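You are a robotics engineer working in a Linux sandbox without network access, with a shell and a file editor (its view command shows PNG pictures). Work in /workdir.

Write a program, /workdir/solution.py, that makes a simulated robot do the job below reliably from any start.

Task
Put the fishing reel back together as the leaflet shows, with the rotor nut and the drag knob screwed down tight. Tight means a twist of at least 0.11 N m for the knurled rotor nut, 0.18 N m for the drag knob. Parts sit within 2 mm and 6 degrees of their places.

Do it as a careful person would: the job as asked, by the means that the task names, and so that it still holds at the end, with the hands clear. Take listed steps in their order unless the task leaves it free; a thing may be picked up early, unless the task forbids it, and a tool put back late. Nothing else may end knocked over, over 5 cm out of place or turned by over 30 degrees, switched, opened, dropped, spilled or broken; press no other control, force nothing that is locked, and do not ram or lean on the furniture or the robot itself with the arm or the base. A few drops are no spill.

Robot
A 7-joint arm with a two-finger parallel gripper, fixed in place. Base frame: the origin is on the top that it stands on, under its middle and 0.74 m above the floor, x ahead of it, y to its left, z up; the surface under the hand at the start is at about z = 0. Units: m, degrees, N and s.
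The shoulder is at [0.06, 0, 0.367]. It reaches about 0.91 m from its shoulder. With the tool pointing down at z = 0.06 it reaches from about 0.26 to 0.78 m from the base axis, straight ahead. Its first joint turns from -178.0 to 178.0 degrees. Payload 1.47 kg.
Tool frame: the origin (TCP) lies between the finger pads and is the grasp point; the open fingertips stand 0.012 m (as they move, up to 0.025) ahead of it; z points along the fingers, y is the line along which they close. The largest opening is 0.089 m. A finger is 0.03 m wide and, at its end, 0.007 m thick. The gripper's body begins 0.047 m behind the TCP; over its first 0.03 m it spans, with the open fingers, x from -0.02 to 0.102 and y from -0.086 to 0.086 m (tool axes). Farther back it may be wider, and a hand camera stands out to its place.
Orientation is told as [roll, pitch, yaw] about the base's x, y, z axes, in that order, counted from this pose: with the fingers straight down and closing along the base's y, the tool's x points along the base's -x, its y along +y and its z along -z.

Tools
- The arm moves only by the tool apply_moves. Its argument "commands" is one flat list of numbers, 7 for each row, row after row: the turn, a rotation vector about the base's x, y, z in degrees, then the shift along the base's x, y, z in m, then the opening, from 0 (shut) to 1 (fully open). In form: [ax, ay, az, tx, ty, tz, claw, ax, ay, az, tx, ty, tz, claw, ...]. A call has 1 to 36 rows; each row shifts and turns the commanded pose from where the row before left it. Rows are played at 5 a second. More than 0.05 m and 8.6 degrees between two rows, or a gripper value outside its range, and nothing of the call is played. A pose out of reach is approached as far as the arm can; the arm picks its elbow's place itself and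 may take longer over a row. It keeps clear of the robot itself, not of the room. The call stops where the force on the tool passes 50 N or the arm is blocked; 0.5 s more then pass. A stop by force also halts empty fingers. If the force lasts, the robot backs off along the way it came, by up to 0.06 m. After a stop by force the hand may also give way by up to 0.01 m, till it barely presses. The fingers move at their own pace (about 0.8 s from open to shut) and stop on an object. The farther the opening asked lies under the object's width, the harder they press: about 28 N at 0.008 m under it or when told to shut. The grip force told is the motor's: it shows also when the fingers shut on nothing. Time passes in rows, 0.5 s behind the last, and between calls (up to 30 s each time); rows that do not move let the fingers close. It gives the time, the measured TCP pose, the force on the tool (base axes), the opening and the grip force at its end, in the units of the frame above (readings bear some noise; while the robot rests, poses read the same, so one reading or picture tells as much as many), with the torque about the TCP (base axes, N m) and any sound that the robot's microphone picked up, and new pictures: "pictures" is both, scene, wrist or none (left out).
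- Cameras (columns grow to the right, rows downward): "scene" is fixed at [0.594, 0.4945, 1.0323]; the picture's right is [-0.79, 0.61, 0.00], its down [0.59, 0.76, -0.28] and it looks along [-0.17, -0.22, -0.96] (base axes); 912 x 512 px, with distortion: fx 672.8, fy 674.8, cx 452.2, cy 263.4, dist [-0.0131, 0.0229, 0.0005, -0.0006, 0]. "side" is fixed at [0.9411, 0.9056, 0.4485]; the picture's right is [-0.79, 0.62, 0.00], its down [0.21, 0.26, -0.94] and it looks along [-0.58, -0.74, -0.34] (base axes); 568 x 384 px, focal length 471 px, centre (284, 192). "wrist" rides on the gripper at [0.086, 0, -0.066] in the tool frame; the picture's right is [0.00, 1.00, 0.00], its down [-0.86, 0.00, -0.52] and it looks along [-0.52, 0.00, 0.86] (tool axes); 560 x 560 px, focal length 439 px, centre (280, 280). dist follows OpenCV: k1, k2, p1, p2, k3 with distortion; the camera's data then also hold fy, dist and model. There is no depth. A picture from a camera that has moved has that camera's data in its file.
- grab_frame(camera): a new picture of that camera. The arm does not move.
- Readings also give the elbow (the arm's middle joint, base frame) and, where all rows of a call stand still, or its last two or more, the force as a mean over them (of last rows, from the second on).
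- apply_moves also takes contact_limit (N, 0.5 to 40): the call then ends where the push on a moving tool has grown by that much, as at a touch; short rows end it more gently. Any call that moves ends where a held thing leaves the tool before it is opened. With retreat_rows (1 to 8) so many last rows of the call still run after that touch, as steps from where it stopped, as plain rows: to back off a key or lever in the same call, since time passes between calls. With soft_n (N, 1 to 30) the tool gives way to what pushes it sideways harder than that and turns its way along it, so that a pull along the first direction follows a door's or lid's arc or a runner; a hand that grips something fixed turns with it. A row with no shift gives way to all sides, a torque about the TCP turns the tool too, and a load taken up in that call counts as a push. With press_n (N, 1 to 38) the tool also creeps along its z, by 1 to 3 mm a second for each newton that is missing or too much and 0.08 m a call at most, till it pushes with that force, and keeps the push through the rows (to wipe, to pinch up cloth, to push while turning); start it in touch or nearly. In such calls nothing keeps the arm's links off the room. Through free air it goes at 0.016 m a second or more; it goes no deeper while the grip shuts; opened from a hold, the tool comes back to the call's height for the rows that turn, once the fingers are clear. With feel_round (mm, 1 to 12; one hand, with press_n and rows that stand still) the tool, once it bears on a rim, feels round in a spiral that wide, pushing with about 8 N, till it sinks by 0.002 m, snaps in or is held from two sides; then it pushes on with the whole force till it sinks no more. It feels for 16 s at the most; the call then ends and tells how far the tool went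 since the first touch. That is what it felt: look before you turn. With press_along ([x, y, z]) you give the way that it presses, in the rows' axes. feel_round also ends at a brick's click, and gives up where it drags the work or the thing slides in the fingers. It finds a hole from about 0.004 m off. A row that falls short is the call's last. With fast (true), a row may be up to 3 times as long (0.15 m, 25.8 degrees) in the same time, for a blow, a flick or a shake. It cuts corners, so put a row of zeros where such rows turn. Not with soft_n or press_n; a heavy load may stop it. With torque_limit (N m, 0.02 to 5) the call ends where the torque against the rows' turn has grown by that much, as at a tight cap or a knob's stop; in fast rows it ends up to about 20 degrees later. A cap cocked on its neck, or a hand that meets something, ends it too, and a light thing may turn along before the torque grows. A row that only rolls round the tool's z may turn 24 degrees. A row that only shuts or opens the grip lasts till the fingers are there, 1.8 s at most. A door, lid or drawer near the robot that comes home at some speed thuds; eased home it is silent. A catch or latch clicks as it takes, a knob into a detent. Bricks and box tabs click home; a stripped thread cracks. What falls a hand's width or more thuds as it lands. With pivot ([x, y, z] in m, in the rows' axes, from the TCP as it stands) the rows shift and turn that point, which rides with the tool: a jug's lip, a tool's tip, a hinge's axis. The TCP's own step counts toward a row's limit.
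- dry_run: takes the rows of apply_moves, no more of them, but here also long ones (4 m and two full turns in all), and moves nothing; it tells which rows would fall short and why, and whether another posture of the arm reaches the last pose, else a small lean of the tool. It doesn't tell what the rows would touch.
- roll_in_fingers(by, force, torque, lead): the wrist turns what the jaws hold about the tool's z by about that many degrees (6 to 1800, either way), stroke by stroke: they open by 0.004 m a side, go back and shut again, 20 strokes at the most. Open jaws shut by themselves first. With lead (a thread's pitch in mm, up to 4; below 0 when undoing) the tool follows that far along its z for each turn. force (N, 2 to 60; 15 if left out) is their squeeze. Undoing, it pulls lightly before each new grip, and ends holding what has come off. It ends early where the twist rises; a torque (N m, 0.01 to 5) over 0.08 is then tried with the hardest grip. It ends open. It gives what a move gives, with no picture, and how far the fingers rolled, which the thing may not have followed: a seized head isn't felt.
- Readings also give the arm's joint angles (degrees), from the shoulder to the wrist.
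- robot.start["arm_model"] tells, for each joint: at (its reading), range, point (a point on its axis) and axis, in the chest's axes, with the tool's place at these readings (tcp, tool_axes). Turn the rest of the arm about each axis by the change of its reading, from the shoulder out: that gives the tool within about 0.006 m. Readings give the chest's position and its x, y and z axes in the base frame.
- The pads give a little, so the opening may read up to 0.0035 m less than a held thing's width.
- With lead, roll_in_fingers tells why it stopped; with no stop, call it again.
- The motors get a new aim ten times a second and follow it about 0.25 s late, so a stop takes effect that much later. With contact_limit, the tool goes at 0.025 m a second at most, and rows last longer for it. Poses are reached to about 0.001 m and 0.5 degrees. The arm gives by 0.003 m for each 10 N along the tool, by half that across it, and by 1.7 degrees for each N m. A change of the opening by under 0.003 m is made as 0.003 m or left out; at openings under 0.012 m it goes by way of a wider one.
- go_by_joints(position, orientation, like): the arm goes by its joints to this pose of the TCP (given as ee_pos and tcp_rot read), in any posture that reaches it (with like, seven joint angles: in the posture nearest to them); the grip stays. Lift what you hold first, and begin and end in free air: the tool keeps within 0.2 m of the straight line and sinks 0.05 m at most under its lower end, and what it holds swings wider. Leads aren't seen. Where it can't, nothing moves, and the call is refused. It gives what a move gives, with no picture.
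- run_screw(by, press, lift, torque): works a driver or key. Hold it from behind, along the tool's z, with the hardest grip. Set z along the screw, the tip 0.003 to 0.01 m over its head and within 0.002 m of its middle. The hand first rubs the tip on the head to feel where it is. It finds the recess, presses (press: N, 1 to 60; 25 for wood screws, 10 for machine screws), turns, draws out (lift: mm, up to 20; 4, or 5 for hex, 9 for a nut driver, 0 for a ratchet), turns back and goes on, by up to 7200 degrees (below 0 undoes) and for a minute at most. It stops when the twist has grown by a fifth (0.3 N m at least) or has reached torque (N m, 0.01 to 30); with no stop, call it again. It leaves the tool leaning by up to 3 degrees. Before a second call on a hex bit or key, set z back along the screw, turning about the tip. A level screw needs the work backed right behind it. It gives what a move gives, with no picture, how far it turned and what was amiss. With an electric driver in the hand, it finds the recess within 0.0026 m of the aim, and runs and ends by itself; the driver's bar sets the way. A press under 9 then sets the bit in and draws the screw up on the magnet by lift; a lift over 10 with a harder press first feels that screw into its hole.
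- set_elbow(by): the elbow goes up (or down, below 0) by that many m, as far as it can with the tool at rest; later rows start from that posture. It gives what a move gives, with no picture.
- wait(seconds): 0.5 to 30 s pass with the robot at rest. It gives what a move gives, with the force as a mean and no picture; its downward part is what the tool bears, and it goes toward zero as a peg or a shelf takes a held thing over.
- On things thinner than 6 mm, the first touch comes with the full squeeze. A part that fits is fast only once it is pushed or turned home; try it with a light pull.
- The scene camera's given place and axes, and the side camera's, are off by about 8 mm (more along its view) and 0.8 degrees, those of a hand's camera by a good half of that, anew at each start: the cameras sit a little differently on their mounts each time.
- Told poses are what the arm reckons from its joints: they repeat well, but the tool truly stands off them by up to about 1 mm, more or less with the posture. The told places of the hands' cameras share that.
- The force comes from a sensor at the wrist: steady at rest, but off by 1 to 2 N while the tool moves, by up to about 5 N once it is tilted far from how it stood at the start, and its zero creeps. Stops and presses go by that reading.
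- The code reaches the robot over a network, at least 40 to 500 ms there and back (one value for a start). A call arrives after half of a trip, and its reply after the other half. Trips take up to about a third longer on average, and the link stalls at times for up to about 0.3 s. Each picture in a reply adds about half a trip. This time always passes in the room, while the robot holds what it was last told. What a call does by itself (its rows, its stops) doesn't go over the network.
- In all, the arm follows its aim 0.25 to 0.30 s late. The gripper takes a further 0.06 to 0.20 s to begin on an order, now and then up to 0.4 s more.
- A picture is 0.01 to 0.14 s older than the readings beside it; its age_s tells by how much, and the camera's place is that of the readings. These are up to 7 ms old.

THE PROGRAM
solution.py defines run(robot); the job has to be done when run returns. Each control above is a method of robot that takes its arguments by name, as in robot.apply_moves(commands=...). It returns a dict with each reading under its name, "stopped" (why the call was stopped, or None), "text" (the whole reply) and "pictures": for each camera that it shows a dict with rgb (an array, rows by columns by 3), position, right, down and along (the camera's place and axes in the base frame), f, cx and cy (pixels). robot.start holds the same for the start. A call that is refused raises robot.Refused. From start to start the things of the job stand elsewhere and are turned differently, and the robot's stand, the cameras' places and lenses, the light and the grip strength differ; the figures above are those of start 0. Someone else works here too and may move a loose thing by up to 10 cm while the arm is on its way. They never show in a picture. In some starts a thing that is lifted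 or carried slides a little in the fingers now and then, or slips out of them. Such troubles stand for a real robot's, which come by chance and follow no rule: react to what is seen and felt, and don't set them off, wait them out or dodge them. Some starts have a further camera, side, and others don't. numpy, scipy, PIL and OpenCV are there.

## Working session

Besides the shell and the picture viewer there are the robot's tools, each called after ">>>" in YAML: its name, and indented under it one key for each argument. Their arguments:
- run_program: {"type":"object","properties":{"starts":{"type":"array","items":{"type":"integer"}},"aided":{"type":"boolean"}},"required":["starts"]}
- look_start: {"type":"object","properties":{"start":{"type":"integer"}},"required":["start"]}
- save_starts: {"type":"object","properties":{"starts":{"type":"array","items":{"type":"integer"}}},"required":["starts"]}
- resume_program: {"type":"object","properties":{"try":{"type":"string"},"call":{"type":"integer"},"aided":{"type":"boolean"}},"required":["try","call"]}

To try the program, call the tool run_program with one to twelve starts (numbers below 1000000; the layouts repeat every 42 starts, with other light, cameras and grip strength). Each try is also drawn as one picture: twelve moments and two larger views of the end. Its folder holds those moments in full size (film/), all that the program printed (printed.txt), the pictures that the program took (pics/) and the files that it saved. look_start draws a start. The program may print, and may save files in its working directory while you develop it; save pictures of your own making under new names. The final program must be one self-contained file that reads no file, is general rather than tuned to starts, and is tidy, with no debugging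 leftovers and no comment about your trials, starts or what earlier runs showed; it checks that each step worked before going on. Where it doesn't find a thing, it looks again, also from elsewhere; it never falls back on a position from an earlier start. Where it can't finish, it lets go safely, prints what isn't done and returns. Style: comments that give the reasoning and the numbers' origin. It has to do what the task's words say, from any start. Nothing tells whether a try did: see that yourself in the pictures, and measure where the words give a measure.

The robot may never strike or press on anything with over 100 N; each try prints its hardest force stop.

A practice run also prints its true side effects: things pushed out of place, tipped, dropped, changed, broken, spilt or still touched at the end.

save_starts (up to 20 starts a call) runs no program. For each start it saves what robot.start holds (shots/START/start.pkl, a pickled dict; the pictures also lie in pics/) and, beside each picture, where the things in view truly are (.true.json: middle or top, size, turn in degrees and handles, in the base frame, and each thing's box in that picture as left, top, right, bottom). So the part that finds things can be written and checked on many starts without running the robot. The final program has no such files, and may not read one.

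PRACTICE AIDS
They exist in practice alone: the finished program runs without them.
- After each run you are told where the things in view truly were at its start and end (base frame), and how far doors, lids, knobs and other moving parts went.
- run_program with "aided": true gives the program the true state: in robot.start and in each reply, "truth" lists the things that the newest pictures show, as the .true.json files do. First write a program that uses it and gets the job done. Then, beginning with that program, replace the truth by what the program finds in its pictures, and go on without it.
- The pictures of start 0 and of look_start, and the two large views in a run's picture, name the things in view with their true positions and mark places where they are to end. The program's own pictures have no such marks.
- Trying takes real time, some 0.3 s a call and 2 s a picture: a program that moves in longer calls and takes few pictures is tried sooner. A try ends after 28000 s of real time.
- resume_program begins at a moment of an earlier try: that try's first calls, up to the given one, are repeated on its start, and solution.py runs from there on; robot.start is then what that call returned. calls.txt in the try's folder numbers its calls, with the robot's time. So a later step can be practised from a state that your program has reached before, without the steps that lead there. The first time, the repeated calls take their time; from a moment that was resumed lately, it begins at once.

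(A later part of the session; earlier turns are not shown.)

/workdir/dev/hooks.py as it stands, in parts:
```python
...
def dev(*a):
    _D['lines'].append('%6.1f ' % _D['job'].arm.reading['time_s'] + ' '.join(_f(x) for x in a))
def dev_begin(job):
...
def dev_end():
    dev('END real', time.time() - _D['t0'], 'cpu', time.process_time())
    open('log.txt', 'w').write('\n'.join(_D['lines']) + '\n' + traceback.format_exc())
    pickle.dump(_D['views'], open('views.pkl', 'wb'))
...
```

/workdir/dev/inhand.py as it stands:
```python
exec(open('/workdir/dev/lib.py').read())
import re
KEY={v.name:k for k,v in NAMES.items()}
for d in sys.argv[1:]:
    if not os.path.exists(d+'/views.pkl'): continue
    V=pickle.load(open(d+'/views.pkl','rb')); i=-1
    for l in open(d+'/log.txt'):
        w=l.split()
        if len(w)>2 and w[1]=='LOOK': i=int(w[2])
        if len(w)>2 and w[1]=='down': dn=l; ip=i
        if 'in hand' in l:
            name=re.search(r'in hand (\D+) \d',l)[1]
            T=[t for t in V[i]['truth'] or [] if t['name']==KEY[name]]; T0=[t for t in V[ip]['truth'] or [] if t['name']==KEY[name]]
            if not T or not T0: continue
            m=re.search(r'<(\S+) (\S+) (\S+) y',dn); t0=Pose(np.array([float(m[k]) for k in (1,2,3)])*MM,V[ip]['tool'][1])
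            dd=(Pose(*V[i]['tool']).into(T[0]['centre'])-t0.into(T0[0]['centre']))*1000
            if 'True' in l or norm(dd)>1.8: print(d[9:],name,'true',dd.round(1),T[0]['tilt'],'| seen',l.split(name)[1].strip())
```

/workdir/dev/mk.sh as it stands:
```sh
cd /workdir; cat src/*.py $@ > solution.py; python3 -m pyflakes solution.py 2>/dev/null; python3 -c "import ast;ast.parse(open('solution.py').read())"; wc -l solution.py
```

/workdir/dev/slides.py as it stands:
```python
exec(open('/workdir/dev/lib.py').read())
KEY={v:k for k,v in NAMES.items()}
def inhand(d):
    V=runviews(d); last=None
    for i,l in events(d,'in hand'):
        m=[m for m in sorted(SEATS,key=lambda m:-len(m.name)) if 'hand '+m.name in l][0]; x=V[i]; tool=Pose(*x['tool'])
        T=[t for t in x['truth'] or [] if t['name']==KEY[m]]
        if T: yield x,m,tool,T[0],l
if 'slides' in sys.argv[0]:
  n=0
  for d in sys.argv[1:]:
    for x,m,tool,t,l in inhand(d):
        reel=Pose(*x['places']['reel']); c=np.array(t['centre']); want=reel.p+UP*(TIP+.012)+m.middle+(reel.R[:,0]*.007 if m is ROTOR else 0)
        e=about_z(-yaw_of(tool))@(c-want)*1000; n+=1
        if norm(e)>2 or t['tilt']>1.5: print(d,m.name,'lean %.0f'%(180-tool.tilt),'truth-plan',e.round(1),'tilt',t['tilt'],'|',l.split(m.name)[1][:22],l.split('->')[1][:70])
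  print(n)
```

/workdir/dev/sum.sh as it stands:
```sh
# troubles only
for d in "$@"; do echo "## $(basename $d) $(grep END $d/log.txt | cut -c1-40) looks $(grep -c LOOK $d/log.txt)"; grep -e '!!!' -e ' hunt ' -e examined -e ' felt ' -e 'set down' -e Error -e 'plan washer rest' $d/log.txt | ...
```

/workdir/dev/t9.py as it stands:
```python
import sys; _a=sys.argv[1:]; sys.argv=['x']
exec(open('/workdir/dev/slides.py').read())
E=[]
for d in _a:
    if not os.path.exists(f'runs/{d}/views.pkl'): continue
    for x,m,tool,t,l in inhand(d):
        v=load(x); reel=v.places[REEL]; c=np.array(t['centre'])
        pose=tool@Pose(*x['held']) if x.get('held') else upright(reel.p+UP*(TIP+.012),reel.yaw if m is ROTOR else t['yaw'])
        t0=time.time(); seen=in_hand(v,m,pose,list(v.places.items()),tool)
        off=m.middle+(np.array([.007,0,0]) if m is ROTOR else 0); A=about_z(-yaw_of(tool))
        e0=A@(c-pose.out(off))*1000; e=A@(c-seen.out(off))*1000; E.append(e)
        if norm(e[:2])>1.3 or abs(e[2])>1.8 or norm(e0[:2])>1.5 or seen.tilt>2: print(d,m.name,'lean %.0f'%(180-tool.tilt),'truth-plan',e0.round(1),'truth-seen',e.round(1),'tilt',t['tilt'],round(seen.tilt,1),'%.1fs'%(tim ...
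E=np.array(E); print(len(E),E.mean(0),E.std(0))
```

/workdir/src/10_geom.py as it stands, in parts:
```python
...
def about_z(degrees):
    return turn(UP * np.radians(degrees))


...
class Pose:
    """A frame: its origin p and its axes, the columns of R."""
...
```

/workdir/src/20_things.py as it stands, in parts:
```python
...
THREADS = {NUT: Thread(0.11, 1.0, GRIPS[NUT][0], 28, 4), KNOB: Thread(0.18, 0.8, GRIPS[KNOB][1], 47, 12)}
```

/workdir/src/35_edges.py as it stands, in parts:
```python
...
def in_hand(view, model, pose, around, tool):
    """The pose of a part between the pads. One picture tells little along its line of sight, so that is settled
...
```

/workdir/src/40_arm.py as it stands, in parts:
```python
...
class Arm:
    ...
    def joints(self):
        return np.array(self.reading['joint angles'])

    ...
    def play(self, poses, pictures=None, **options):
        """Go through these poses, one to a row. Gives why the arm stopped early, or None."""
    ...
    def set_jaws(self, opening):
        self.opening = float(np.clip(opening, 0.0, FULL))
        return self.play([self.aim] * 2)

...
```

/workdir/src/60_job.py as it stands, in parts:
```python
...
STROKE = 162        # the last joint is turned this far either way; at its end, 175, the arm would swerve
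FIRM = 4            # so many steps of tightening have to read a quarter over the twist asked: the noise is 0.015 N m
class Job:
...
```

>>> run_program:
  starts: [126,130,131,133,134,135,136,138,139,140,141,143]
  aided: true

```text
start 126: the program ran to its end; ended at 501 s after 234 calls; force stops 0; side effects: none; picture: runs/026_start126/film.png
truly, at the start (base frame, m): reel rotor middle [0.507, 0.344, 0.021], turned 81.0 degrees; click gear middle [0.675, 0.376, 0.004], turned 101.0 degrees; reel spool middle [0.138, 0.258, 0.023], turned -60.0 degrees; fiber drag washer middle [0.642, 0.132, 0.02], turned -156.0 degrees; steel drag washer middle [0.69, 0.153, 0.02], turned -156.0 degrees; knurled rotor nut middle [0.57, 0.108, 0.006], turned -123.0 degrees; drag knob middle [0.37, 0.201, 0.011], turned 40.0 degrees; leaflet middle [0.627, -0.05, 0.133], turned -175.0 degrees; washer rest middle [0.666, 0.142, 0.009], turned -156.0 degrees
truly, at the end (base frame, m): reel rotor middle [0.486, 0.192, 0.113], turned -171.0 degrees; click gear middle [0.487, 0.184, 0.12], turned 53.0 degrees; reel spool middle [0.487, 0.184, 0.124], turned -153.0 degrees; fiber drag washer middle [0.488, 0.184, 0.136], turned -119.0 degrees; steel drag washer middle [0.487, 0.184, 0.139], turned -135.0 degrees; knurled rotor nut middle [0.487, 0.184, 0.11], turned -115.0 degrees; drag knob middle [0.487, 0.184, 0.152], turned 36.0 degrees; washer rest middle [0.666, 0.142, 0.009], turned -156.0 degrees; leaflet middle [0.627, -0.05, 0.133], turned -175.0 degrees

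start 130: the program ran to its end; ended at 485 s after 221 calls; force stops 0; side effects: none; picture: runs/026_start130/film.png
truly, at the start (base frame, m): reel rotor middle [0.53, 0.186, 0.021], turned -34.0 degrees; click gear middle [0.401, 0.173, 0.004], turned -141.0 degrees; reel spool middle [0.342, 0.091, 0.023], turned -127.0 degrees; fiber drag washer middle [0.753, 0.105, 0.02], turned -168.0 degrees; steel drag washer middle [0.804, 0.115, 0.02], turned -168.0 degrees; knurled rotor nut middle [0.418, 0.064, 0.006], turned -152.0 degrees; drag knob middle [0.42, -0.014, 0.011], turned 102.0 degrees; leaflet middle [0.571, -0.177, 0.133], turned -160.0 degrees
truly, at the end (base frame, m): reel rotor middle [0.504, 0.088, 0.113], turned -171.0 degrees; click gear middle [0.505, 0.08, 0.12], turned 166.0 degrees; reel spool middle [0.505, 0.08, 0.124], turned -169.0 degrees; fiber drag washer middle [0.505, 0.08, 0.136], turned -135.0 degrees; steel drag washer middle [0.505, 0.08, 0.139], turned -139.0 degrees; knurled rotor nut middle [0.505, 0.08, 0.11], turned 158.0 degrees; drag knob middle [0.505, 0.08, 0.152], turned 150.0 degrees; leaflet middle [0.571, -0.177, 0.133], turned -160.0 degrees; washer rest middle [0.778, 0.11, 0.009], turned -168.0 degrees

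start 131: the program ran to its end; ended at 653 s after 251 calls; force stops 0; side effects: none; picture: runs/026_start131/film.png
truly, at the start (base frame, m): reel rotor middle [0.046, 0.408, 0.021], turned 168.0 degrees; click gear middle [0.065, 0.329, 0.004], turned -54.0 degrees; reel spool middle [0.079, 0.644, 0.023], turned -65.0 degrees; fiber drag washer middle [0.241, 0.327, 0.02], turned 99.0 degrees; steel drag washer middle [0.249, 0.276, 0.02], turned 99.0 degrees; knurled rotor nut middle [0.132, 0.425, 0.006], turned -173.0 degrees; drag knob middle [0.252, 0.485, 0.011], turned -83.0 degrees; leaflet middle [-0.162, 0.472, 0.133], turned 99.0 degrees
truly, at the end (base frame, m): reel rotor middle [0.108, 0.517, 0.113], turned 98.0 degrees; click gear middle [0.099, 0.515, 0.12], turned -83.0 degrees; reel spool middle [0.099, 0.515, 0.124], turned -108.0 degrees; fiber drag washer middle [0.099, 0.515, 0.136], turned 132.0 degrees; steel drag washer middle [0.1, 0.515, 0.139], turned 150.0 degrees; knurled rotor nut middle [0.1, 0.515, 0.11], turned -150.0 degrees; drag knob middle [0.1, 0.515, 0.152], turned -46.0 degrees; leaflet middle [-0.162, 0.472, 0.133], turned 99.0 degrees; washer rest middle [0.245, 0.301, 0.009], turned 99.0 degrees
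Trying again: the fingers met something on the way down.
Trying again: stopped in row 1: the held thing left the tool; the commanded pose is now the measured one.

start 133: the program ran to its end; ended at 553 s after 216 calls; force stops 0; side effects: none; picture: runs/026_start133/film.png
truly, at the start (base frame, m): reel rotor middle [0.472, -0.375, 0.021], turned 135.0 degrees; click gear middle [0.174, -0.259, 0.004], turned -126.0 degrees; reel spool middle [0.343, -0.49, 0.023], turned -47.0 degrees; fiber drag washer middle [0.311, -0.604, 0.02], turned 140.0 degrees; steel drag washer middle [0.351, -0.637, 0.02], turned 140.0 degrees; knurled rotor nut middle [0.341, -0.27, 0.006], turned -74.0 degrees; drag knob middle [0.389, -0.226, 0.011], turned 65.0 degrees; leaflet middle [0.032, -0.511, 0.133], turned 123.0 degrees
truly, at the end (base frame, m): reel rotor middle [0.273, -0.34, 0.113], turned 122.0 degrees; click gear middle [0.265, -0.345, 0.12], turned -161.0 degrees; reel spool middle [0.265, -0.345, 0.124], turned -67.0 degrees; fiber drag washer middle [0.266, -0.345, 0.136], turned 166.0 degrees; steel drag washer middle [0.265, -0.345, 0.139], turned 155.0 degrees; knurled rotor nut middle [0.265, -0.345, 0.11], turned -79.0 degrees; drag knob middle [0.265, -0.345, 0.152], turned 55.0 degrees; leaflet middle [0.032, -0.511, 0.133], turned 123.0 degrees; washer rest middle [0.331, -0.62, 0.009], turned 140.0 degrees

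start 134: the program ran to its end; ended at 594 s after 236 calls; force stops 0; side effects: none; picture: runs/026_start134/film.png
truly, at the start (base frame, m): reel rotor middle [0.683, -0.182, 0.021], turned 85.0 degrees; click gear middle [0.452, 0.056, 0.004], turned -179.0 degrees; reel spool middle [0.239, 0.078, 0.023], turned -60.0 degrees; fiber drag washer middle [0.66, -0.425, 0.02], turned 107.0 degrees; steel drag washer middle [0.675, -0.475, 0.02], turned 107.0 degrees; knurled rotor nut middle [0.342, 0.037, 0.006], turned -88.0 degrees; drag knob middle [0.453, -0.072, 0.011], turned -140.0 degrees; leaflet middle [0.342, -0.461, 0.133], turned 148.0 degrees
truly, at the end (base frame, m): reel rotor middle [0.461, -0.177, 0.113], turned 141.0 degrees; click gear middle [0.456, -0.183, 0.12], turned 94.0 degrees; reel spool middle [0.455, -0.184, 0.124], turned -155.0 degrees; fiber drag washer middle [0.456, -0.183, 0.136], turned 47.0 degrees; steel drag washer middle [0.456, -0.183, 0.139], turned 48.0 degrees; knurled rotor nut middle [0.456, -0.183, 0.11], turned -126.0 degrees; drag knob middle [0.456, -0.183, 0.152], turned -173.0 degrees; leaflet middle [0.342, -0.461, 0.133], turned 148.0 degrees; washer rest middle [0.667, -0.449, 0.009], turned 107.0 degrees
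Trying again: the fingers missed the click gear.

start 135: the program ran to its end; ended at 594 s after 267 calls; force stops 0; side effects: none; picture: runs/026_start135/film.png
truly, at the start (base frame, m): reel rotor middle [0.627, 0.372, 0.021], turned -68.0 degrees; click gear middle [0.553, 0.181, 0.004], turned 133.0 degrees; reel spool middle [0.515, 0.278, 0.023], turned 154.0 degrees; fiber drag washer middle [0.688, 0.249, 0.02], turned 169.0 degrees; steel drag washer middle [0.739, 0.239, 0.02], turned 169.0 degrees; knurled rotor nut middle [0.316, 0.079, 0.006], turned 64.0 degrees; drag knob middle [0.307, 0.223, 0.011], turned 173.0 degrees; leaflet middle [0.376, -0.138, 0.133], turned -148.0 degrees
truly, at the end (base frame, m): reel rotor middle [0.415, 0.172, 0.113], turned -165.0 degrees; click gear middle [0.418, 0.165, 0.12], turned 102.0 degrees; reel spool middle [0.418, 0.164, 0.124], turned 113.0 degrees; fiber drag washer middle [0.418, 0.165, 0.136], turned 100.0 degrees; steel drag washer middle [0.418, 0.165, 0.139], turned 62.0 degrees; knurled rotor nut middle [0.418, 0.165, 0.11], turned 79.0 degrees; drag knob middle [0.418, 0.165, 0.152], turned 162.0 degrees; leaflet middle [0.376, -0.138, 0.133], turned -148.0 degrees; washer rest middle [0.713, 0.244, 0.009], turned 169.0 degrees
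Trying again: the steel washer does not go on the shaft.
Trying again: stopped in row 8: the held thing left the tool; the commanded pose is now the measured one.

start 136: the program ran to its end; ended at 615 s after 251 calls; force stops 0; side effects: none; picture: runs/026_start136/film.png
truly, at the start (base frame, m): reel rotor middle [0.235, 0.15, 0.021], turned -84.0 degrees; click gear middle [0.106, 0.466, 0.004], turned 11.0 degrees; reel spool middle [0.025, 0.417, 0.023], turned 131.0 degrees; fiber drag washer middle [0.094, 0.344, 0.02], turned 121.0 degrees; steel drag washer middle [0.121, 0.299, 0.02], turned 121.0 degrees; knurled rotor nut middle [0.058, 0.651, 0.006], turned 40.0 degrees; drag knob middle [0.154, 0.637, 0.011], turned 152.0 degrees; leaflet middle [-0.179, 0.538, 0.133], turned 98.0 degrees
truly, at the end (base frame, m): reel rotor middle [0.079, 0.559, 0.113], turned 102.0 degrees; click gear middle [0.07, 0.557, 0.12], turned 7.0 degrees; reel spool middle [0.07, 0.557, 0.124], turned 112.0 degrees; fiber drag washer middle [0.07, 0.557, 0.136], turned 124.0 degrees; steel drag washer middle [0.07, 0.557, 0.139], turned 123.0 degrees; knurled rotor nut middle [0.07, 0.557, 0.11], turned -26.0 degrees; drag knob middle [0.07, 0.557, 0.152], turned 164.0 degrees; leaflet middle [-0.179, 0.538, 0.133], turned 98.0 degrees; washer rest middle [0.108, 0.322, 0.009], turned 121.0 degrees
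Trying again: the fingers missed the rotor nut.
Trying again: stopped in row 6: the held thing left the tool; the commanded pose is now the measured one.

start 138: the program ran to its end; ended at 555 s after 219 calls; force stops 0; side effects: none; picture: runs/026_start138/film.png
truly, at the start (base frame, m): reel rotor middle [0.289, -0.145, 0.021], turned -6.0 degrees; click gear middle [0.622, -0.153, 0.004], turned 55.0 degrees; reel spool middle [0.446, 0.074, 0.023], turned -140.0 degrees; fiber drag washer middle [0.689, -0.208, 0.02], turned -173.0 degrees; steel drag washer middle [0.74, -0.202, 0.02], turned -173.0 degrees; knurled rotor nut middle [0.459, -0.04, 0.006], turned 4.0 degrees; drag knob middle [0.28, 0.002, 0.011], turned 80.0 degrees; leaflet middle [0.262, -0.368, 0.133], turned 148.0 degrees
truly, at the end (base frame, m): reel rotor middle [0.486, -0.134, 0.113], turned 149.0 degrees; click gear middle [0.483, -0.141, 0.12], turned 24.0 degrees; reel spool middle [0.483, -0.141, 0.124], turned 160.0 degrees; fiber drag washer middle [0.483, -0.142, 0.136], turned -152.0 degrees; steel drag washer middle [0.482, -0.141, 0.139], turned -159.0 degrees; knurled rotor nut middle [0.483, -0.142, 0.11], turned -12.0 degrees; drag knob middle [0.483, -0.142, 0.152], turned 72.0 degrees; washer rest middle [0.715, -0.205, 0.009], turned -173.0 degrees; leaflet middle [0.262, -0.368, 0.133], turned 148.0 degrees

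start 139: the program ran to its end; ended at 565 s after 230 calls; force stops 0; side effects: none; picture: runs/026_start139/film.png
truly, at the start (base frame, m): reel rotor middle [0.368, 0.204, 0.021], turned 38.0 degrees; click gear middle [0.533, 0.144, 0.004], turned 28.0 degrees; reel spool middle [0.531, 0.621, 0.023], turned 68.0 degrees; fiber drag washer middle [0.325, 0.122, 0.02], turned 36.0 degrees; steel drag washer middle [0.283, 0.092, 0.02], turned 36.0 degrees; knurled rotor nut middle [0.476, 0.15, 0.006], turned 49.0 degrees; drag knob middle [0.62, 0.308, 0.011], turned -60.0 degrees; washer rest middle [0.304, 0.107, 0.009], turned 36.0 degrees
truly, at the end (base frame, m): reel rotor middle [0.457, 0.304, 0.113], turned 52.0 degrees; click gear middle [0.45, 0.309, 0.12], turned 19.0 degrees; reel spool middle [0.45, 0.309, 0.124], turned 30.0 degrees; fiber drag washer middle [0.45, 0.309, 0.136], turned 69.0 degrees; steel drag washer middle [0.449, 0.309, 0.139], turned 72.0 degrees; knurled rotor nut middle [0.45, 0.309, 0.11], turned 60.0 degrees; drag knob middle [0.45, 0.309, 0.152], turned -42.0 degrees; washer rest middle [0.304, 0.107, 0.009], turned 36.0 degrees; leaflet middle [0.262, 0.606, 0.133], turned 49.0 degrees

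start 140: the program ran to its end; ended at 551 s after 247 calls; force stops 0; side effects: none; picture: runs/026_start140/film.png
truly, at the start (base frame, m): reel rotor middle [0.608, -0.008, 0.021], turned -47.0 degrees; click gear middle [0.487, 0.018, 0.004], turned -74.0 degrees; reel spool middle [0.811, 0.018, 0.023], turned 174.0 degrees; fiber drag washer middle [0.304, 0.139, 0.02], turned 25.0 degrees; steel drag washer middle [0.256, 0.118, 0.02], turned 25.0 degrees; knurled rotor nut middle [0.7, 0.171, 0.006], turned 111.0 degrees; drag knob middle [0.753, 0.17, 0.011], turned 9.0 degrees
truly, at the end (base frame, m): reel rotor middle [0.531, 0.124, 0.113], turned 0.0 degrees; click gear middle [0.531, 0.133, 0.12], turned -96.0 degrees; reel spool middle [0.531, 0.132, 0.124], turned 137.0 degrees; fiber drag washer middle [0.53, 0.133, 0.136], turned -98.0 degrees; steel drag washer middle [0.53, 0.132, 0.139], turned -97.0 degrees; knurled rotor nut middle [0.53, 0.132, 0.11], turned 110.0 degrees; drag knob middle [0.53, 0.132, 0.152], turned 18.0 degrees; leaflet middle [0.545, 0.379, 0.133], turned -14.0 degrees; washer rest middle [0.28, 0.129, 0.009], turned 25.0 degrees
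Trying again: stopped in row 7: the held thing left the tool; the commanded pose is now the measured one.

start 141: the program ran to its end; ended at 515 s after 234 calls; force stops 0; side effects: none; picture: runs/026_start141/film.png
truly, at the start (base frame, m): reel rotor middle [0.284, -0.631, 0.021], turned 121.0 degrees; click gear middle [0.14, -0.371, 0.004], turned -165.0 degrees; reel spool middle [0.224, -0.265, 0.023], turned 107.0 degrees; fiber drag washer middle [0.194, -0.7, 0.02], turned 113.0 degrees; steel drag washer middle [0.214, -0.748, 0.02], turned 113.0 degrees; knurled rotor nut middle [0.185, -0.365, 0.006], turned 114.0 degrees; drag knob middle [0.365, -0.34, 0.011], turned -67.0 degrees; leaflet middle [-0.023, -0.479, 0.133], turned 108.0 degrees
truly, at the end (base frame, m): reel rotor middle [0.244, -0.464, 0.113], turned 104.0 degrees; click gear middle [0.236, -0.466, 0.12], turned 144.0 degrees; reel spool middle [0.236, -0.466, 0.124], turned 60.0 degrees; fiber drag washer middle [0.236, -0.466, 0.136], turned 134.0 degrees; steel drag washer middle [0.236, -0.466, 0.139], turned 134.0 degrees; knurled rotor nut middle [0.236, -0.466, 0.11], turned 126.0 degrees; drag knob middle [0.236, -0.466, 0.152], turned -102.0 degrees; leaflet middle [-0.023, -0.479, 0.133], turned 108.0 degrees; washer rest middle [0.204, -0.722, 0.009], turned 113.0 degrees

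start 143: the program ran to its end; ended at 1083 s after 357 calls; force stops 0; side effects: reel knob on the floor; picture: runs/026_start143/film.png
truly, at the start (base frame, m): reel rotor middle [0.337, 0.043, 0.021], turned 106.0 degrees; click gear middle [0.733, 0.104, 0.004], turned 134.0 degrees; reel spool middle [0.386, 0.223, 0.023], turned 134.0 degrees; fiber drag washer middle [0.714, 0.271, 0.02], turned 172.0 degrees; steel drag washer middle [0.765, 0.264, 0.02], turned 172.0 degrees; knurled rotor nut middle [0.593, 0.202, 0.006], turned -17.0 degrees; drag knob middle [0.264, -0.091, 0.011], turned 0.0 degrees; leaflet middle [0.647, -0.179, 0.133], turned -153.0 degrees; washer rest middle [0.74, 0.268, 0.009], turned 172.0 degrees
truly, at the end (base frame, m): 
Trying again: stopped in row 9: the held thing left the tool; the commanded pose is now the measured one.
Trying again: stopped in row 20: the held thing left the tool; the commanded pose is now the measured one.
Trying again: stopped in row 20: the held thing left the tool; the commanded pose is now the measured one.
Trying again: the arm fell short.
Trying again: the arm fell short.
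Trying again: the arm fell short.
Stopped: the drag knob is not to be seen. Not done: drag knob.
```

```bash
cd /workdir; N=60 sh dev/sum.sh runs/026_*; grep -h SOUND runs/026_*/log.txt | cut -c8-100 | sort | uniq -c | sort -rn | head
```

```text
## 026_start126  501.2 END real 940.1 cpu 48.58 looks 30
## 026_start130  484.5 END real 903.7 cpu 48.03 looks 30
## 026_start131  652.5 END real 1171 cpu 93.15 looks 38
  71.0 !!! TROUBLE the fingers met something on the way down <44.0 401.8 53.0 y-102.3 lean 0.5> 0.0888
  74.2 hunt rotor [44.18 401.8 -8.213e-14] 0.32
 115.6 examined rotor 2 0.8452 <10.8 364.9 0.1 y76.0> [10.78 364.9 21.06]
 351.7 !!! TROUBLE stopped in row 1: the held thing left the tool; the commanded pose is now the measured one <77.9 643.9 94.9 y-89.7 lean 0.1> 0.0456
 353.1 hunt spool [78.62 645.3 0] 0.32
 369.0 examined spool 2 0.9082 <70.8 640.7 -0.4 y0.0> [70.8 640.7 22.08]
## 026_start133  552.8 END real 1002 cpu 46.31 looks 30
## 026_start134  593.5 END real 1048 cpu 50.97 looks 34
 256.6 !!! TROUBLE the fingers missed the click gear <452.8 56.4 26.6 y-164.6 lean 0.2> 0.0095
 260.5 hunt click gear [453.6 55.89 -7.723e-14] 0.32
 278.9 examined click gear 2 0.9118 <398.0 98.8 0.0 y-0.0> [398 98.84 4.049]
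## 026_start135  593.5 END real 1051 cpu 66.82 looks 40
 272.8 hunt fibre washer [713.3 258.4 -1.041e-13] 0.25
 332.1 !!! TROUBLE the steel washer does not go on the shaft <410.9 160.2 188.3 y-149.8 lean 0.1> 0.0227
 340.4 set down steel washer <372.1 280.7 11.5 y-33.7 tilt 23.9> <371.5 279.9 29.1 y-137.5 lean 24.0> None
 345.3 hunt steel washer [372.1 280.7 11.47] 0.32
 360.6 examined steel washer 2 0.9581 <373.4 278.7 -0.3 y-0.0> [373.4 278.7 1.176]
 388.9 !!! TROUBLE stopped in row 8: the held thing left the tool; the commanded pose is now the measured one <390.8 231.6 166.4 y-141.1 lean 0.2> 0.0
 389.9 hunt steel washer [391.3 231.9 0] 0.32
 410.9 examined steel washer 2 0.9129 <385.1 242.6 -0.1 y0.0> [385.1 242.6 1.419]
## 026_start136  614.8 END real 1101 cpu 63.61 looks 38
 121.0 !!! TROUBLE the fingers missed the rotor nut <57.7 651.2 26.8 y-134.9 lean 0.1> 0.0076
 124.8 hunt rotor nut [57.49 651.5 -2.931e-13] 0.32
 141.2 examined rotor nut 2 0.9025 <111.3 667.1 0.2 y-0.0> [111.3 667.1 5.657]
 160.7 !!! TROUBLE stopped in row 6: the held thing left the tool; the commanded pose is now the measured one <111.2 666.8 82.0 y-89.9 lean 0.2> 0.008
 162.1 hunt rotor nut [111.3 667 0] 0.32
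 178.7 examined rotor nut 2 0.8542 <127.4 662.8 0.3 y0.0> [127.4 662.8 5.84]
## 026_start138  554.8 END real 983.8 cpu 48.68 looks 30
## 026_start139  564.5 END real 1022 cpu 48.02 looks 30
## 026_start140  551.1 END real 1030 cpu 68.89 looks 34
  70.9 !!! TROUBLE stopped in row 7: the held thing left the tool; the commanded pose is now the measured one <585.4 43.2 91.6 y-121.2 lean 0.1> 0.07
  72.0 hunt rotor [585.7 43.38 0] 0.32
  97.8 examined rotor 2 0.8866 <592.9 5.1 -0.6 y-114.7> [592.9 5.094 20.38]
## 026_start141  514.7 END real 974.8 cpu 46.09 looks 30
## 026_start143 1082.6 END real 1665 cpu 317.7 looks 86
 260.4 !!! TROUBLE stopped in row 9: the held thing left the tool; the commanded pose is now the measured one <424.3 162.8 141.5 y-157.6 lean 0.2> 0.0
 261.4 hunt spool [424 162.4 0] 0.32
 280.7 examined spool 2 0.7919 <394.5 24.9 44.5 y0.0 lean 0.0> [394.5 24.93 22.02]
 307.8 set down spool <360.6 199.5 30.4 y-56.5 lean 88.0> <364.8 192.3 35.1 y-240.0 lean 56.0> stopped in row 11: the force on the tool changed by as 
 312.5 hunt spool [360.6 199.5 30.45] 0.32
 332.0 examined spool 2 0.7911 <358.6 199.0 28.3 y-60.2 lean 90.0> [369.8 179.5 28.35]
 355.7 set down spool <367.0 188.7 13.0 y-60.1 tilt 26.0> <366.7 189.2 32.6 y-240.1 lean 56.0> stopped in row 11: the force on the tool changed by as 
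 360.8 hunt spool [367 188.7 13.02] 0.32
 382.3 examined spool 2 0.8879 <358.2 195.8 -0.7 y0.0> [358.2 195.8 21.85]
 500.9 !!! TROUBLE stopped in row 20: the held thing left the tool; the commanded pose is now the measured on <434.3 36.2 183.5 y-172.8 lean 0.2> 0.02
 501.9 hunt drag knob [426.4 34.99 0] 0.32
 523.3 examined drag knob 2 0.83 <408.2 139.2 20.9 y39.1 lean 36.0> [412.3 134.1 11.98]
 566.4 set down drag knob <366.6 189.7 21.7 y-243.3 lean 88.1> <362.2 197.4 33.1 y-240.0 lean 55.9> stopped in row 11: the force on the tool changed b
 571.2 hunt drag knob [366.6 189.7 21.75] 0.32
 598.1 examined drag knob 2 0.922 <392.6 157.1 22.1 y12.9 lean 0.0> [392.6 157.1 11.1]
 631.0 !!! TROUBLE stopped in row 20: the held thing left the tool; the commanded pose is now the measured on <413.8 228.2 80.7 y-239.7 lean 55.8> 0.0
 632.5 hunt drag knob [418.3 219.4 0] 0.32
 661.4 examined drag knob 2 0.5125 <520.3 92.7 15.4 y78.1 lean 43.1> [527.8 91.6 7.399]
 691.4 examined drag knob 2 0.4177 <524.7 123.4 40.3 y-3.6 lean 80.0> [535.5 122.7 38.37]
 691.4 hunt drag knob [738.7 92.68 22.36] 0.25
 730.6 examined drag knob 2 0.3984 <754.6 244.4 9.1 y17.6 lean 55.6> [753.4 235.4 2.918]
 730.6 hunt drag knob [133.6 30.74 126.4] 0.25
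 744.1 !!! TROUBLE the arm fell short <175.6 35.3 272.1 y-50.3 lean 18.9> 0.0883
 744.9 hunt drag knob [418.3 219.4 0] 0.32
 778.0 examined drag knob 2 0.4848 <549.6 123.0 40.1 y-172.8 lean 80.0> [538.9 121.6 38.22]
 792.5 hunt drag knob [149.1 -61.19 126.4] 0.25
 808.5 !!! TROUBLE the arm fell short <162.2 -58.8 279.7 y25.7 lean 19.3> 0.0883
 809.3 hunt drag knob [418.3 219.4 0] 0.32
 833.6 hunt drag knob [133.9 28.92 126.4] 0.25
 844.4 !!! TROUBLE the arm fell short <187.9 -16.8 246.2 y-98.3 lean 37.2> 0.0883
 845.2 hunt drag knob [418.3 219.4 0] 0.32
 872.4 examined drag knob 2 0.4807 <515.5 112.8 20.8 y-265.2 lean 36.0> [521.9 113.3 11.92]
 891.5 examined drag knob 1 0.4097 <488.2 49.5 28.0 y-257.7 lean 36.0> [494.5 50.89 19.14]
 891.5 hunt drag knob [528.4 -66.92 22.36] 0.25
 905.4 hunt drag knob [625.6 84.29 20.75] 0.25
 915.9 hunt drag knob [643.5 93.36 22.36] 0.25
 931.6 hunt drag knob [380.8 56.96 -0.01001] 0.32
 942.1 hunt drag knob [577.1 95.62 -0.01001] 0.32
 951.8 hunt drag knob [449.9 223.5 -0.01001] 0.32
 961.8 hunt drag knob [621 204.8 20.75] 0.25
 990.6 examined drag knob 2 0.4047 <525.1 102.5 17.7 y78.1 lean 37.2> [531.7 101.7 8.913]
1012.3 examined drag knob 2 0.3588 <758.9 230.5 4.9 y69.8 lean 75.5> [760.8 241 2.184]
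1012.3 hunt drag knob [527.3 -66.07 22.36] 0.25
1024.6 hunt drag knob [472.1 255.5 22.36] 0.25
1034.7 hunt drag knob [792.6 36.16 -0.01001] 0.36
1043.3 hunt drag knob [744.3 281.4 -0.01001] 0.36
1063.6 examined drag knob 2 0.346 <765.4 232.1 22.4 y82.3 lean 80.0> [766.8 242.8 20.49]
1079.8 !!! GIVE UP the drag knob is not to be seen
      4 SOUND heard: thud
```

View /workdir/runs/026_start143/film.png

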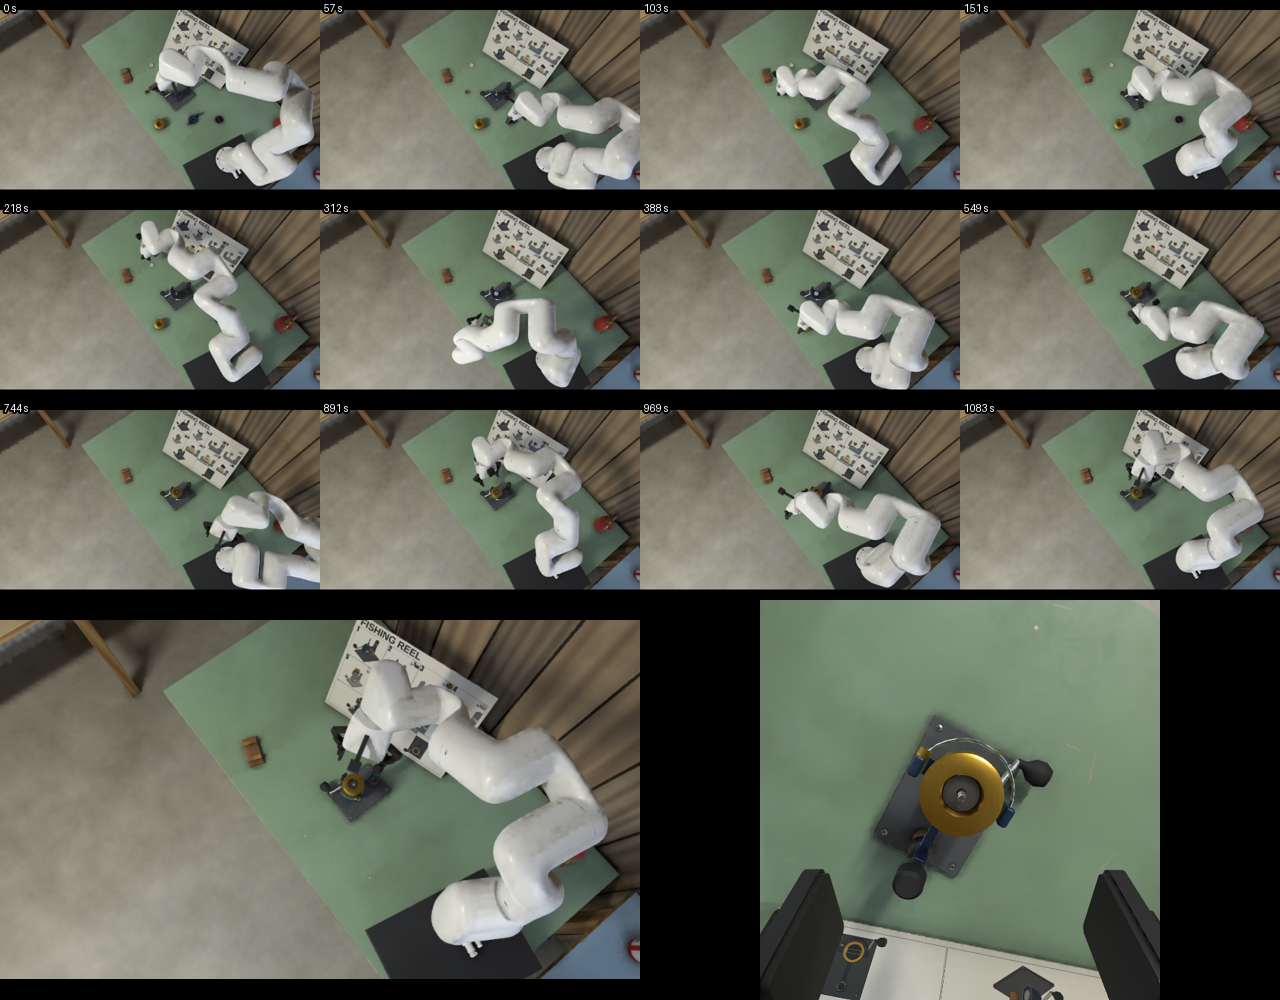

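```bash
cd /workdir
sed -n '/===== steel/,/set down/p' runs/026_start135/log.txt | grep -v -e notice -e TEXT | cut -c1-180; python3 dev/inhand.py runs/026_* | grep -v ' rotor true' | cut -c1-130; for d in runs/026_start1{26,30,31,33,34,35,36,38,39,40,41}; do grep -B5 ' held [rd]' $d/log.txt | grep turned | awk '{gsub(/[\[\]]/,""); printf "%s(%s) ", $13,$7*1000} END {print ""}'; done; grep -h ' held [rd]' runs/026*/log.txt | awk '{print $4,$6}' | sort | uniq -c
```

```text
 307.9 ===== steel washer
 307.9 plan steel washer <738.5 239.5 18.0 y-10.9> <735.0 232.3 39.8 y-115.9 lean 0.0> 0 [-0 -0 1] True False
 314.1 LOOK 24 <735.0 231.9 149.4 y-115.3 lean 0.1> [15 67 11 43 -10 71 -42]
 320.1 down steel washer None <735.1 232.1 39.7 y-115.3 lean 0.1> <734.6 232.3 39.8 y-115.9 lean 0.0> [0.5 0.3 0.1]
 321.5 gripped 0.0231 26 [0.3 0.2 -0.1]
 332.1 LOOK 25 <410.9 160.2 188.3 y-149.8 lean 0.1> [14 -2 10 145 1 37 -6]
 332.1 in hand steel washer 0 -> [-0 -0.1 -5.9] [-0 0.1 -0]
 332.1 !!! TROUBLE the steel washer does not go on the shaft <410.9 160.2 188.3 y-149.8 lean 0.1> 0.0227
 340.4 set down steel washer <372.1 280.7 11.5 y-33.7 tilt 23.9> <371.5 279.9 29.1 y-137.5 lean 24.0> None
start133 rotor nut true [0.1 0.2 2.9] 0 | seen 0 -> [0 -0 1.9] [-0 -0.1 0]
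start135 spool true [0.5 0.6 1.7] 0 | seen 0 -> [-0.1 0.1 0] [-0 -0 -0]
start135 steel washer true [ 0.1 -0.3 -5.4] 0 | seen 0 -> [-0 -0.1 -5.9] [-0 0.1 -0]
start140 steel washer true [-1.9 -0.   0.3] 0 | seen 0 -> [-1 0.2 -0.2] [0 -0 0]
start143 steel washer true [ 2.4 -0.6  1.1] 0 | seen 0 -> [0.9 0.1 0.3] [-0 0 -0]
-0.14(19.7) 0.13(19.7) 0.17(19.2) 0.16(19.7) 0.19(19.7) 0.22(10.5) 0.3(10.5) 0.35(10.8) 0.48(10.8) 0.56(11.1) 
-0.13(19.6) 0.14(19.2) 0.16(19.2) 0.17(19.6) 0.18(19.6) 0.21(10.4) 0.23(10.4) 0.3(10.8) 0.36(10.8) 0.4(10.8) 
-0.15(19.2) 0.17(19.2) 0.16(19.7) 0.17(19.7) 0.33(19.7) 0.2(10.1) 0.22(10.3) 0.29(10.3) 0.33(10.3) 0.31(10.8) 
-0.16(19.2) 0.14(19.5) 0.17(19.5) 0.19(19.5) 0.29(19.5) 0.18(10.4) 0.26(10.4) 0.29(10.4) 0.34(10.9) 0.51(10.9) 
-0.13(19.2) 0.16(19.2) 0.16(19.6) 0.2(19.6) 0.2(19.6) 0.21(10.4) 0.27(10.4) 0.38(10.9) 0.43(10.9) 0.54(11.2) 
-0.11(19.2) 0.17(19.2) 0.18(19.6) 0.2(19.6) 0.22(19.6) 0.23(10.4) 0.31(10.4) 0.38(10.8) 0.51(10.8) 0.65(11.2) 
-0.14(19.2) 0.16(19.2) 0.15(19.6) 0.16(19.6) 0.28(19.6) 0.16(10.3) 0.22(10.3) 0.25(10.3) 0.34(10.8) 0.42(10.8) 
0.12(19.2) 0.15(19.6) 0.19(19.6) 0.15(19.6) 0.36(20.1) 0.19(10.4) 0.25(10.4) 0.29(10.4) 0.38(10.9) 0.52(10.9) 
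-0.13(19.2) 0.18(19.5) 0.19(19.5) 0.21(19.5) 0.3(19.5) 0.2(10.5) 0.24(10.5) 0.3(10.5) 0.33(10.9) 0.45(10.9) 
-0.12(19.6) 0.17(19.6) 0.21(19.6) 0.22(19.6) 0.3(19.6) 0.01(46.9) -0.11(9.9) 0.6(12.3) 0.6(14.1) 
0.12(19.2) 0.16(19.7) 0.19(19.7) 0.19(19.7) 0.31(20) -0.2(10) 0.25(10.5) 0.34(10.8) 0.41(10.8) 0.51(10.8) 
      6 knob 0.1401
      3 knob 0.1402
      2 knob 0.1403
      3 nut 0.1038
      6 nut 0.1039
      3 nut 0.104
```

```bash
cd /workdir && cat > dev/lab3.py <<'EOF'

def run(robot):
    job=Job(robot); dev_begin(job); arm=job.arm; arm.opening=0.0; total=0
    def turn_(step,n,**k):
        nonlocal total
        a=arm.aim; arm.play([Pose(a.p,about_z(-step*(i+1))@a.R) for i in range(n)],**k); total+=step*n*(arm.opening==0)
        return arm.reading['torque'][2]
    def rest():
        return [turn_(0,n) for n in (3,3,8,8,1,1,1)]
    try:
        turn_(6,10); turn_(4,5)
        for k in range(26):
            if arm.joints[6]>135:
                arm.set_jaws(0.047); turn_(-20,9,fast=True); z=arm.reading['torque'][2]; arm.set_jaws(0); dev('regrip',z,arm.width,arm.reading['torque'][2])
            t=turn_(2,10); w=arm.width; dev('total',total,t,w,rest(),arm.width,arm.reading['force'])
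            if total in (200,300):
                t=turn_(-2,8); dev('back',total,t,rest(),arm.width); t=turn_(2,8); dev('on',total,t,rest(),arm.width)
    finally: dev_end()
EOF
sh dev/mk.sh dev/hooks.py dev/lab3.py
```

```text
1790 solution.py
```

>>> resume_program:
  try: "024_start108"
  call: 222
  aided: true

```text
start 108: the program ran to its end; ended at 873 s after 251 calls; force stops 0; side effects: reel knob is still touched; picture: runs/027_start108/film.png
truly, at the start (base frame, m): reel rotor middle [0.816, 0.032, 0.021], turned 43.0 degrees; click gear middle [0.459, 0.022, 0.004], turned -94.0 degrees; reel spool middle [0.26, 0.065, 0.023], turned -48.0 degrees; fiber drag washer middle [0.69, -0.134, 0.02], turned -158.0 degrees; steel drag washer middle [0.738, -0.114, 0.02], turned -158.0 degrees; knurled rotor nut middle [0.386, 0.036, 0.006], turned 107.0 degrees; drag knob middle [0.245, -0.052, 0.011], turned -175.0 degrees; leaflet middle [0.358, -0.365, 0.133], turned 166.0 degrees
truly, at the end (base frame, m): reel rotor middle [0.455, -0.074, 0.113], turned 177.0 degrees; reel spool middle [0.455, -0.082, 0.124], turned 94.0 degrees; drag knob middle [0.455, -0.082, 0.152], turned 27.0 degrees; leaflet middle [0.358, -0.365, 0.133], turned 166.0 degrees; washer rest middle [0.714, -0.124, 0.009], turned -158.0 degrees
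```

```bash
cd /workdir && sed -i 's/x\[:90\]/x[:140]/' dev/hooks.py; cut -c1-200 runs/027_start108/log.txt
```

```text
 499.0 total 100 0.12 0.0099 [0 0.01 0.03 0.03 0.04 0.04 0.04] 0.0099 [0.1 0.2 -0.4]
 512.0 total 120 0.08 0.0105 [0.1 0.06 0.07 0.07 0.08 0.07 0.06] 0.0099 [0.5 0 -0.5]
 524.2 total 140 0.26 0.0109 [0.12 0.1 0.07 0.08 0.09 0.1 0.07] 0.0099 [0.1 -0.6 -0.3]
 536.4 total 160 0.44 0.0112 [0.14 0.09 0.08 0.09 0.1 0.09 0.09] 0.0099 [-0.2 -1.4 0]
 542.9 regrip 0 0.0099 0.07
 555.0 total 180 0.55 0.0124 [0.22 0.15 0.13 0.13 0.13 0.16 0.14] 0.0099 [-0.9 -1 -0.2]
 567.3 total 200 0.55 0.0127 [0.28 0.16 0.15 0.15 0.14 0.16 0.15] 0.0105 [-1.2 -0.4 -0.1]
 579.1 back 184 -0.45 [-0.1 -0.06 -0.06 -0.03 -0.04 -0.02 -0.03] 0.0099
 590.9 on 200 0.53 [0.22 0.16 0.16 0.16 0.15 0.16 0.15] 0.0105
 603.0 total 220 0.55 0.0136 [0.39 0.21 0.19 0.19 0.18 0.18 0.19] 0.0105 [0 -0.7 -0.3]
 615.5 total 240 0.54 0.0139 [0.46 0.25 0.21 0.22 0.18 0.18 0.2] 0.0105 [-0.2 -0.3 -0.3]
 627.7 total 260 0.56 0.0143 [0.55 0.38 0.28 0.22 0.24 0.25 0.2] 0.0105 [-0.1 -0.2 -0.3]
 639.9 total 280 0.57 0.0152 [0.56 0.54 0.31 0.29 0.29 0.28 0.2] 0.0105 [0.3 -0.1 -0.1]
 652.2 total 300 0.56 0.0161 [0.55 0.53 0.4 0.28 0.32 0.3 0.32] 0.0105 [0.3 0 -0.4]
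 664.8 back 284 -0.56 [-0.28 -0.03 0 -0.04 -0.06 -0.06 -0.05] 0.0099
 676.7 on 300 0.55 [0.54 0.55 0.34 0.31 0.35 0.26 0.29] 0.0105
 688.9 total 320 0.61 0.0167 [0.57 0.57 0.55 0.42 0.42 0.41 0.37] 0.0109 [0.4 -0.3 -0.2]
 701.8 total 340 0.56 0.017 [0.58 0.56 0.55 0.54 0.55 0.47 0.43] 0.0109 [2.8 -0.8 -0.2]
 707.6 regrip -0.01 0.0109 0.39
 719.8 total 360 0.83 0.0192 [0.81 0.8 0.81 0.83 0.82 0.8 0.8] 0.0195 [-0.2 -1.5 0]
 732.0 total 380 0.84 0.0301 [0.83 0.78 0.77 0.77 0.76 0.76 0.76] 0.0301 [9.5 -1.3 -0.2]
 744.2 total 400 0.86 0.036 [0.81 0.83 0.76 0.74 0.74 0.75 0.74] 0.036 [17.9 -9 -4.5]
 756.4 total 420 0.58 0.0357 [0.51 0.49 0.47 0.45 0.44 0.43 0.44] 0.0332 [23.7 -22.9 -11.1]
 768.8 total 440 -0.02 0 [-0.01 -0.02 -0.01 -0.01 -0.01 -0.01 -0.02] 0 [1.9 -2 -0.3]
 781.0 total 460 0.02 0 [0.02 0.03 0.03 0.02 0.02 0.02 0.01] 0 [0.5 -4.6 -1.7]
 793.2 total 480 0 0 [0 0 -0.01 -0.01 -0.02 -0.02 -0.02] 0 [0.7 -0.9 -0.3]
 805.3 total 500 -0.02 0 [-0.02 -0.01 -0.01 -0.02 -0.01 -0.02 -0.01] 0 [0 0.1 -0.2]
 817.5 total 520 -0.02 0 [-0.02 -0.02 -0.02 -0.02 -0.01 -0.02 -0.01] 0 [0.5 -0.2 -0.4]
 823.8 regrip -0.12 0 0
 835.9 total 540 -0.01 0 [-0.02 -0.01 -0.01 -0.02 -0.02 -0.01 -0.02] 0 [0.2 -0.1 -0.4]
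 848.1 total 560 0 0 [0 0 -0.01 -0.01 -0.01 -0.01 0] 0 [0.3 0 -0.5]
 860.4 total 580 0.01 0 [0 0 0.01 0.01 0 0.01 0] 0 [0.6 -2.7 0.1]
 872.7 total 600 0 0 [0 0.01 0 0 0 0 -0.01] 0 [0.7 -2.9 -0.6]
 872.7 END real 1271 cpu 1.354
NoneType: None
```

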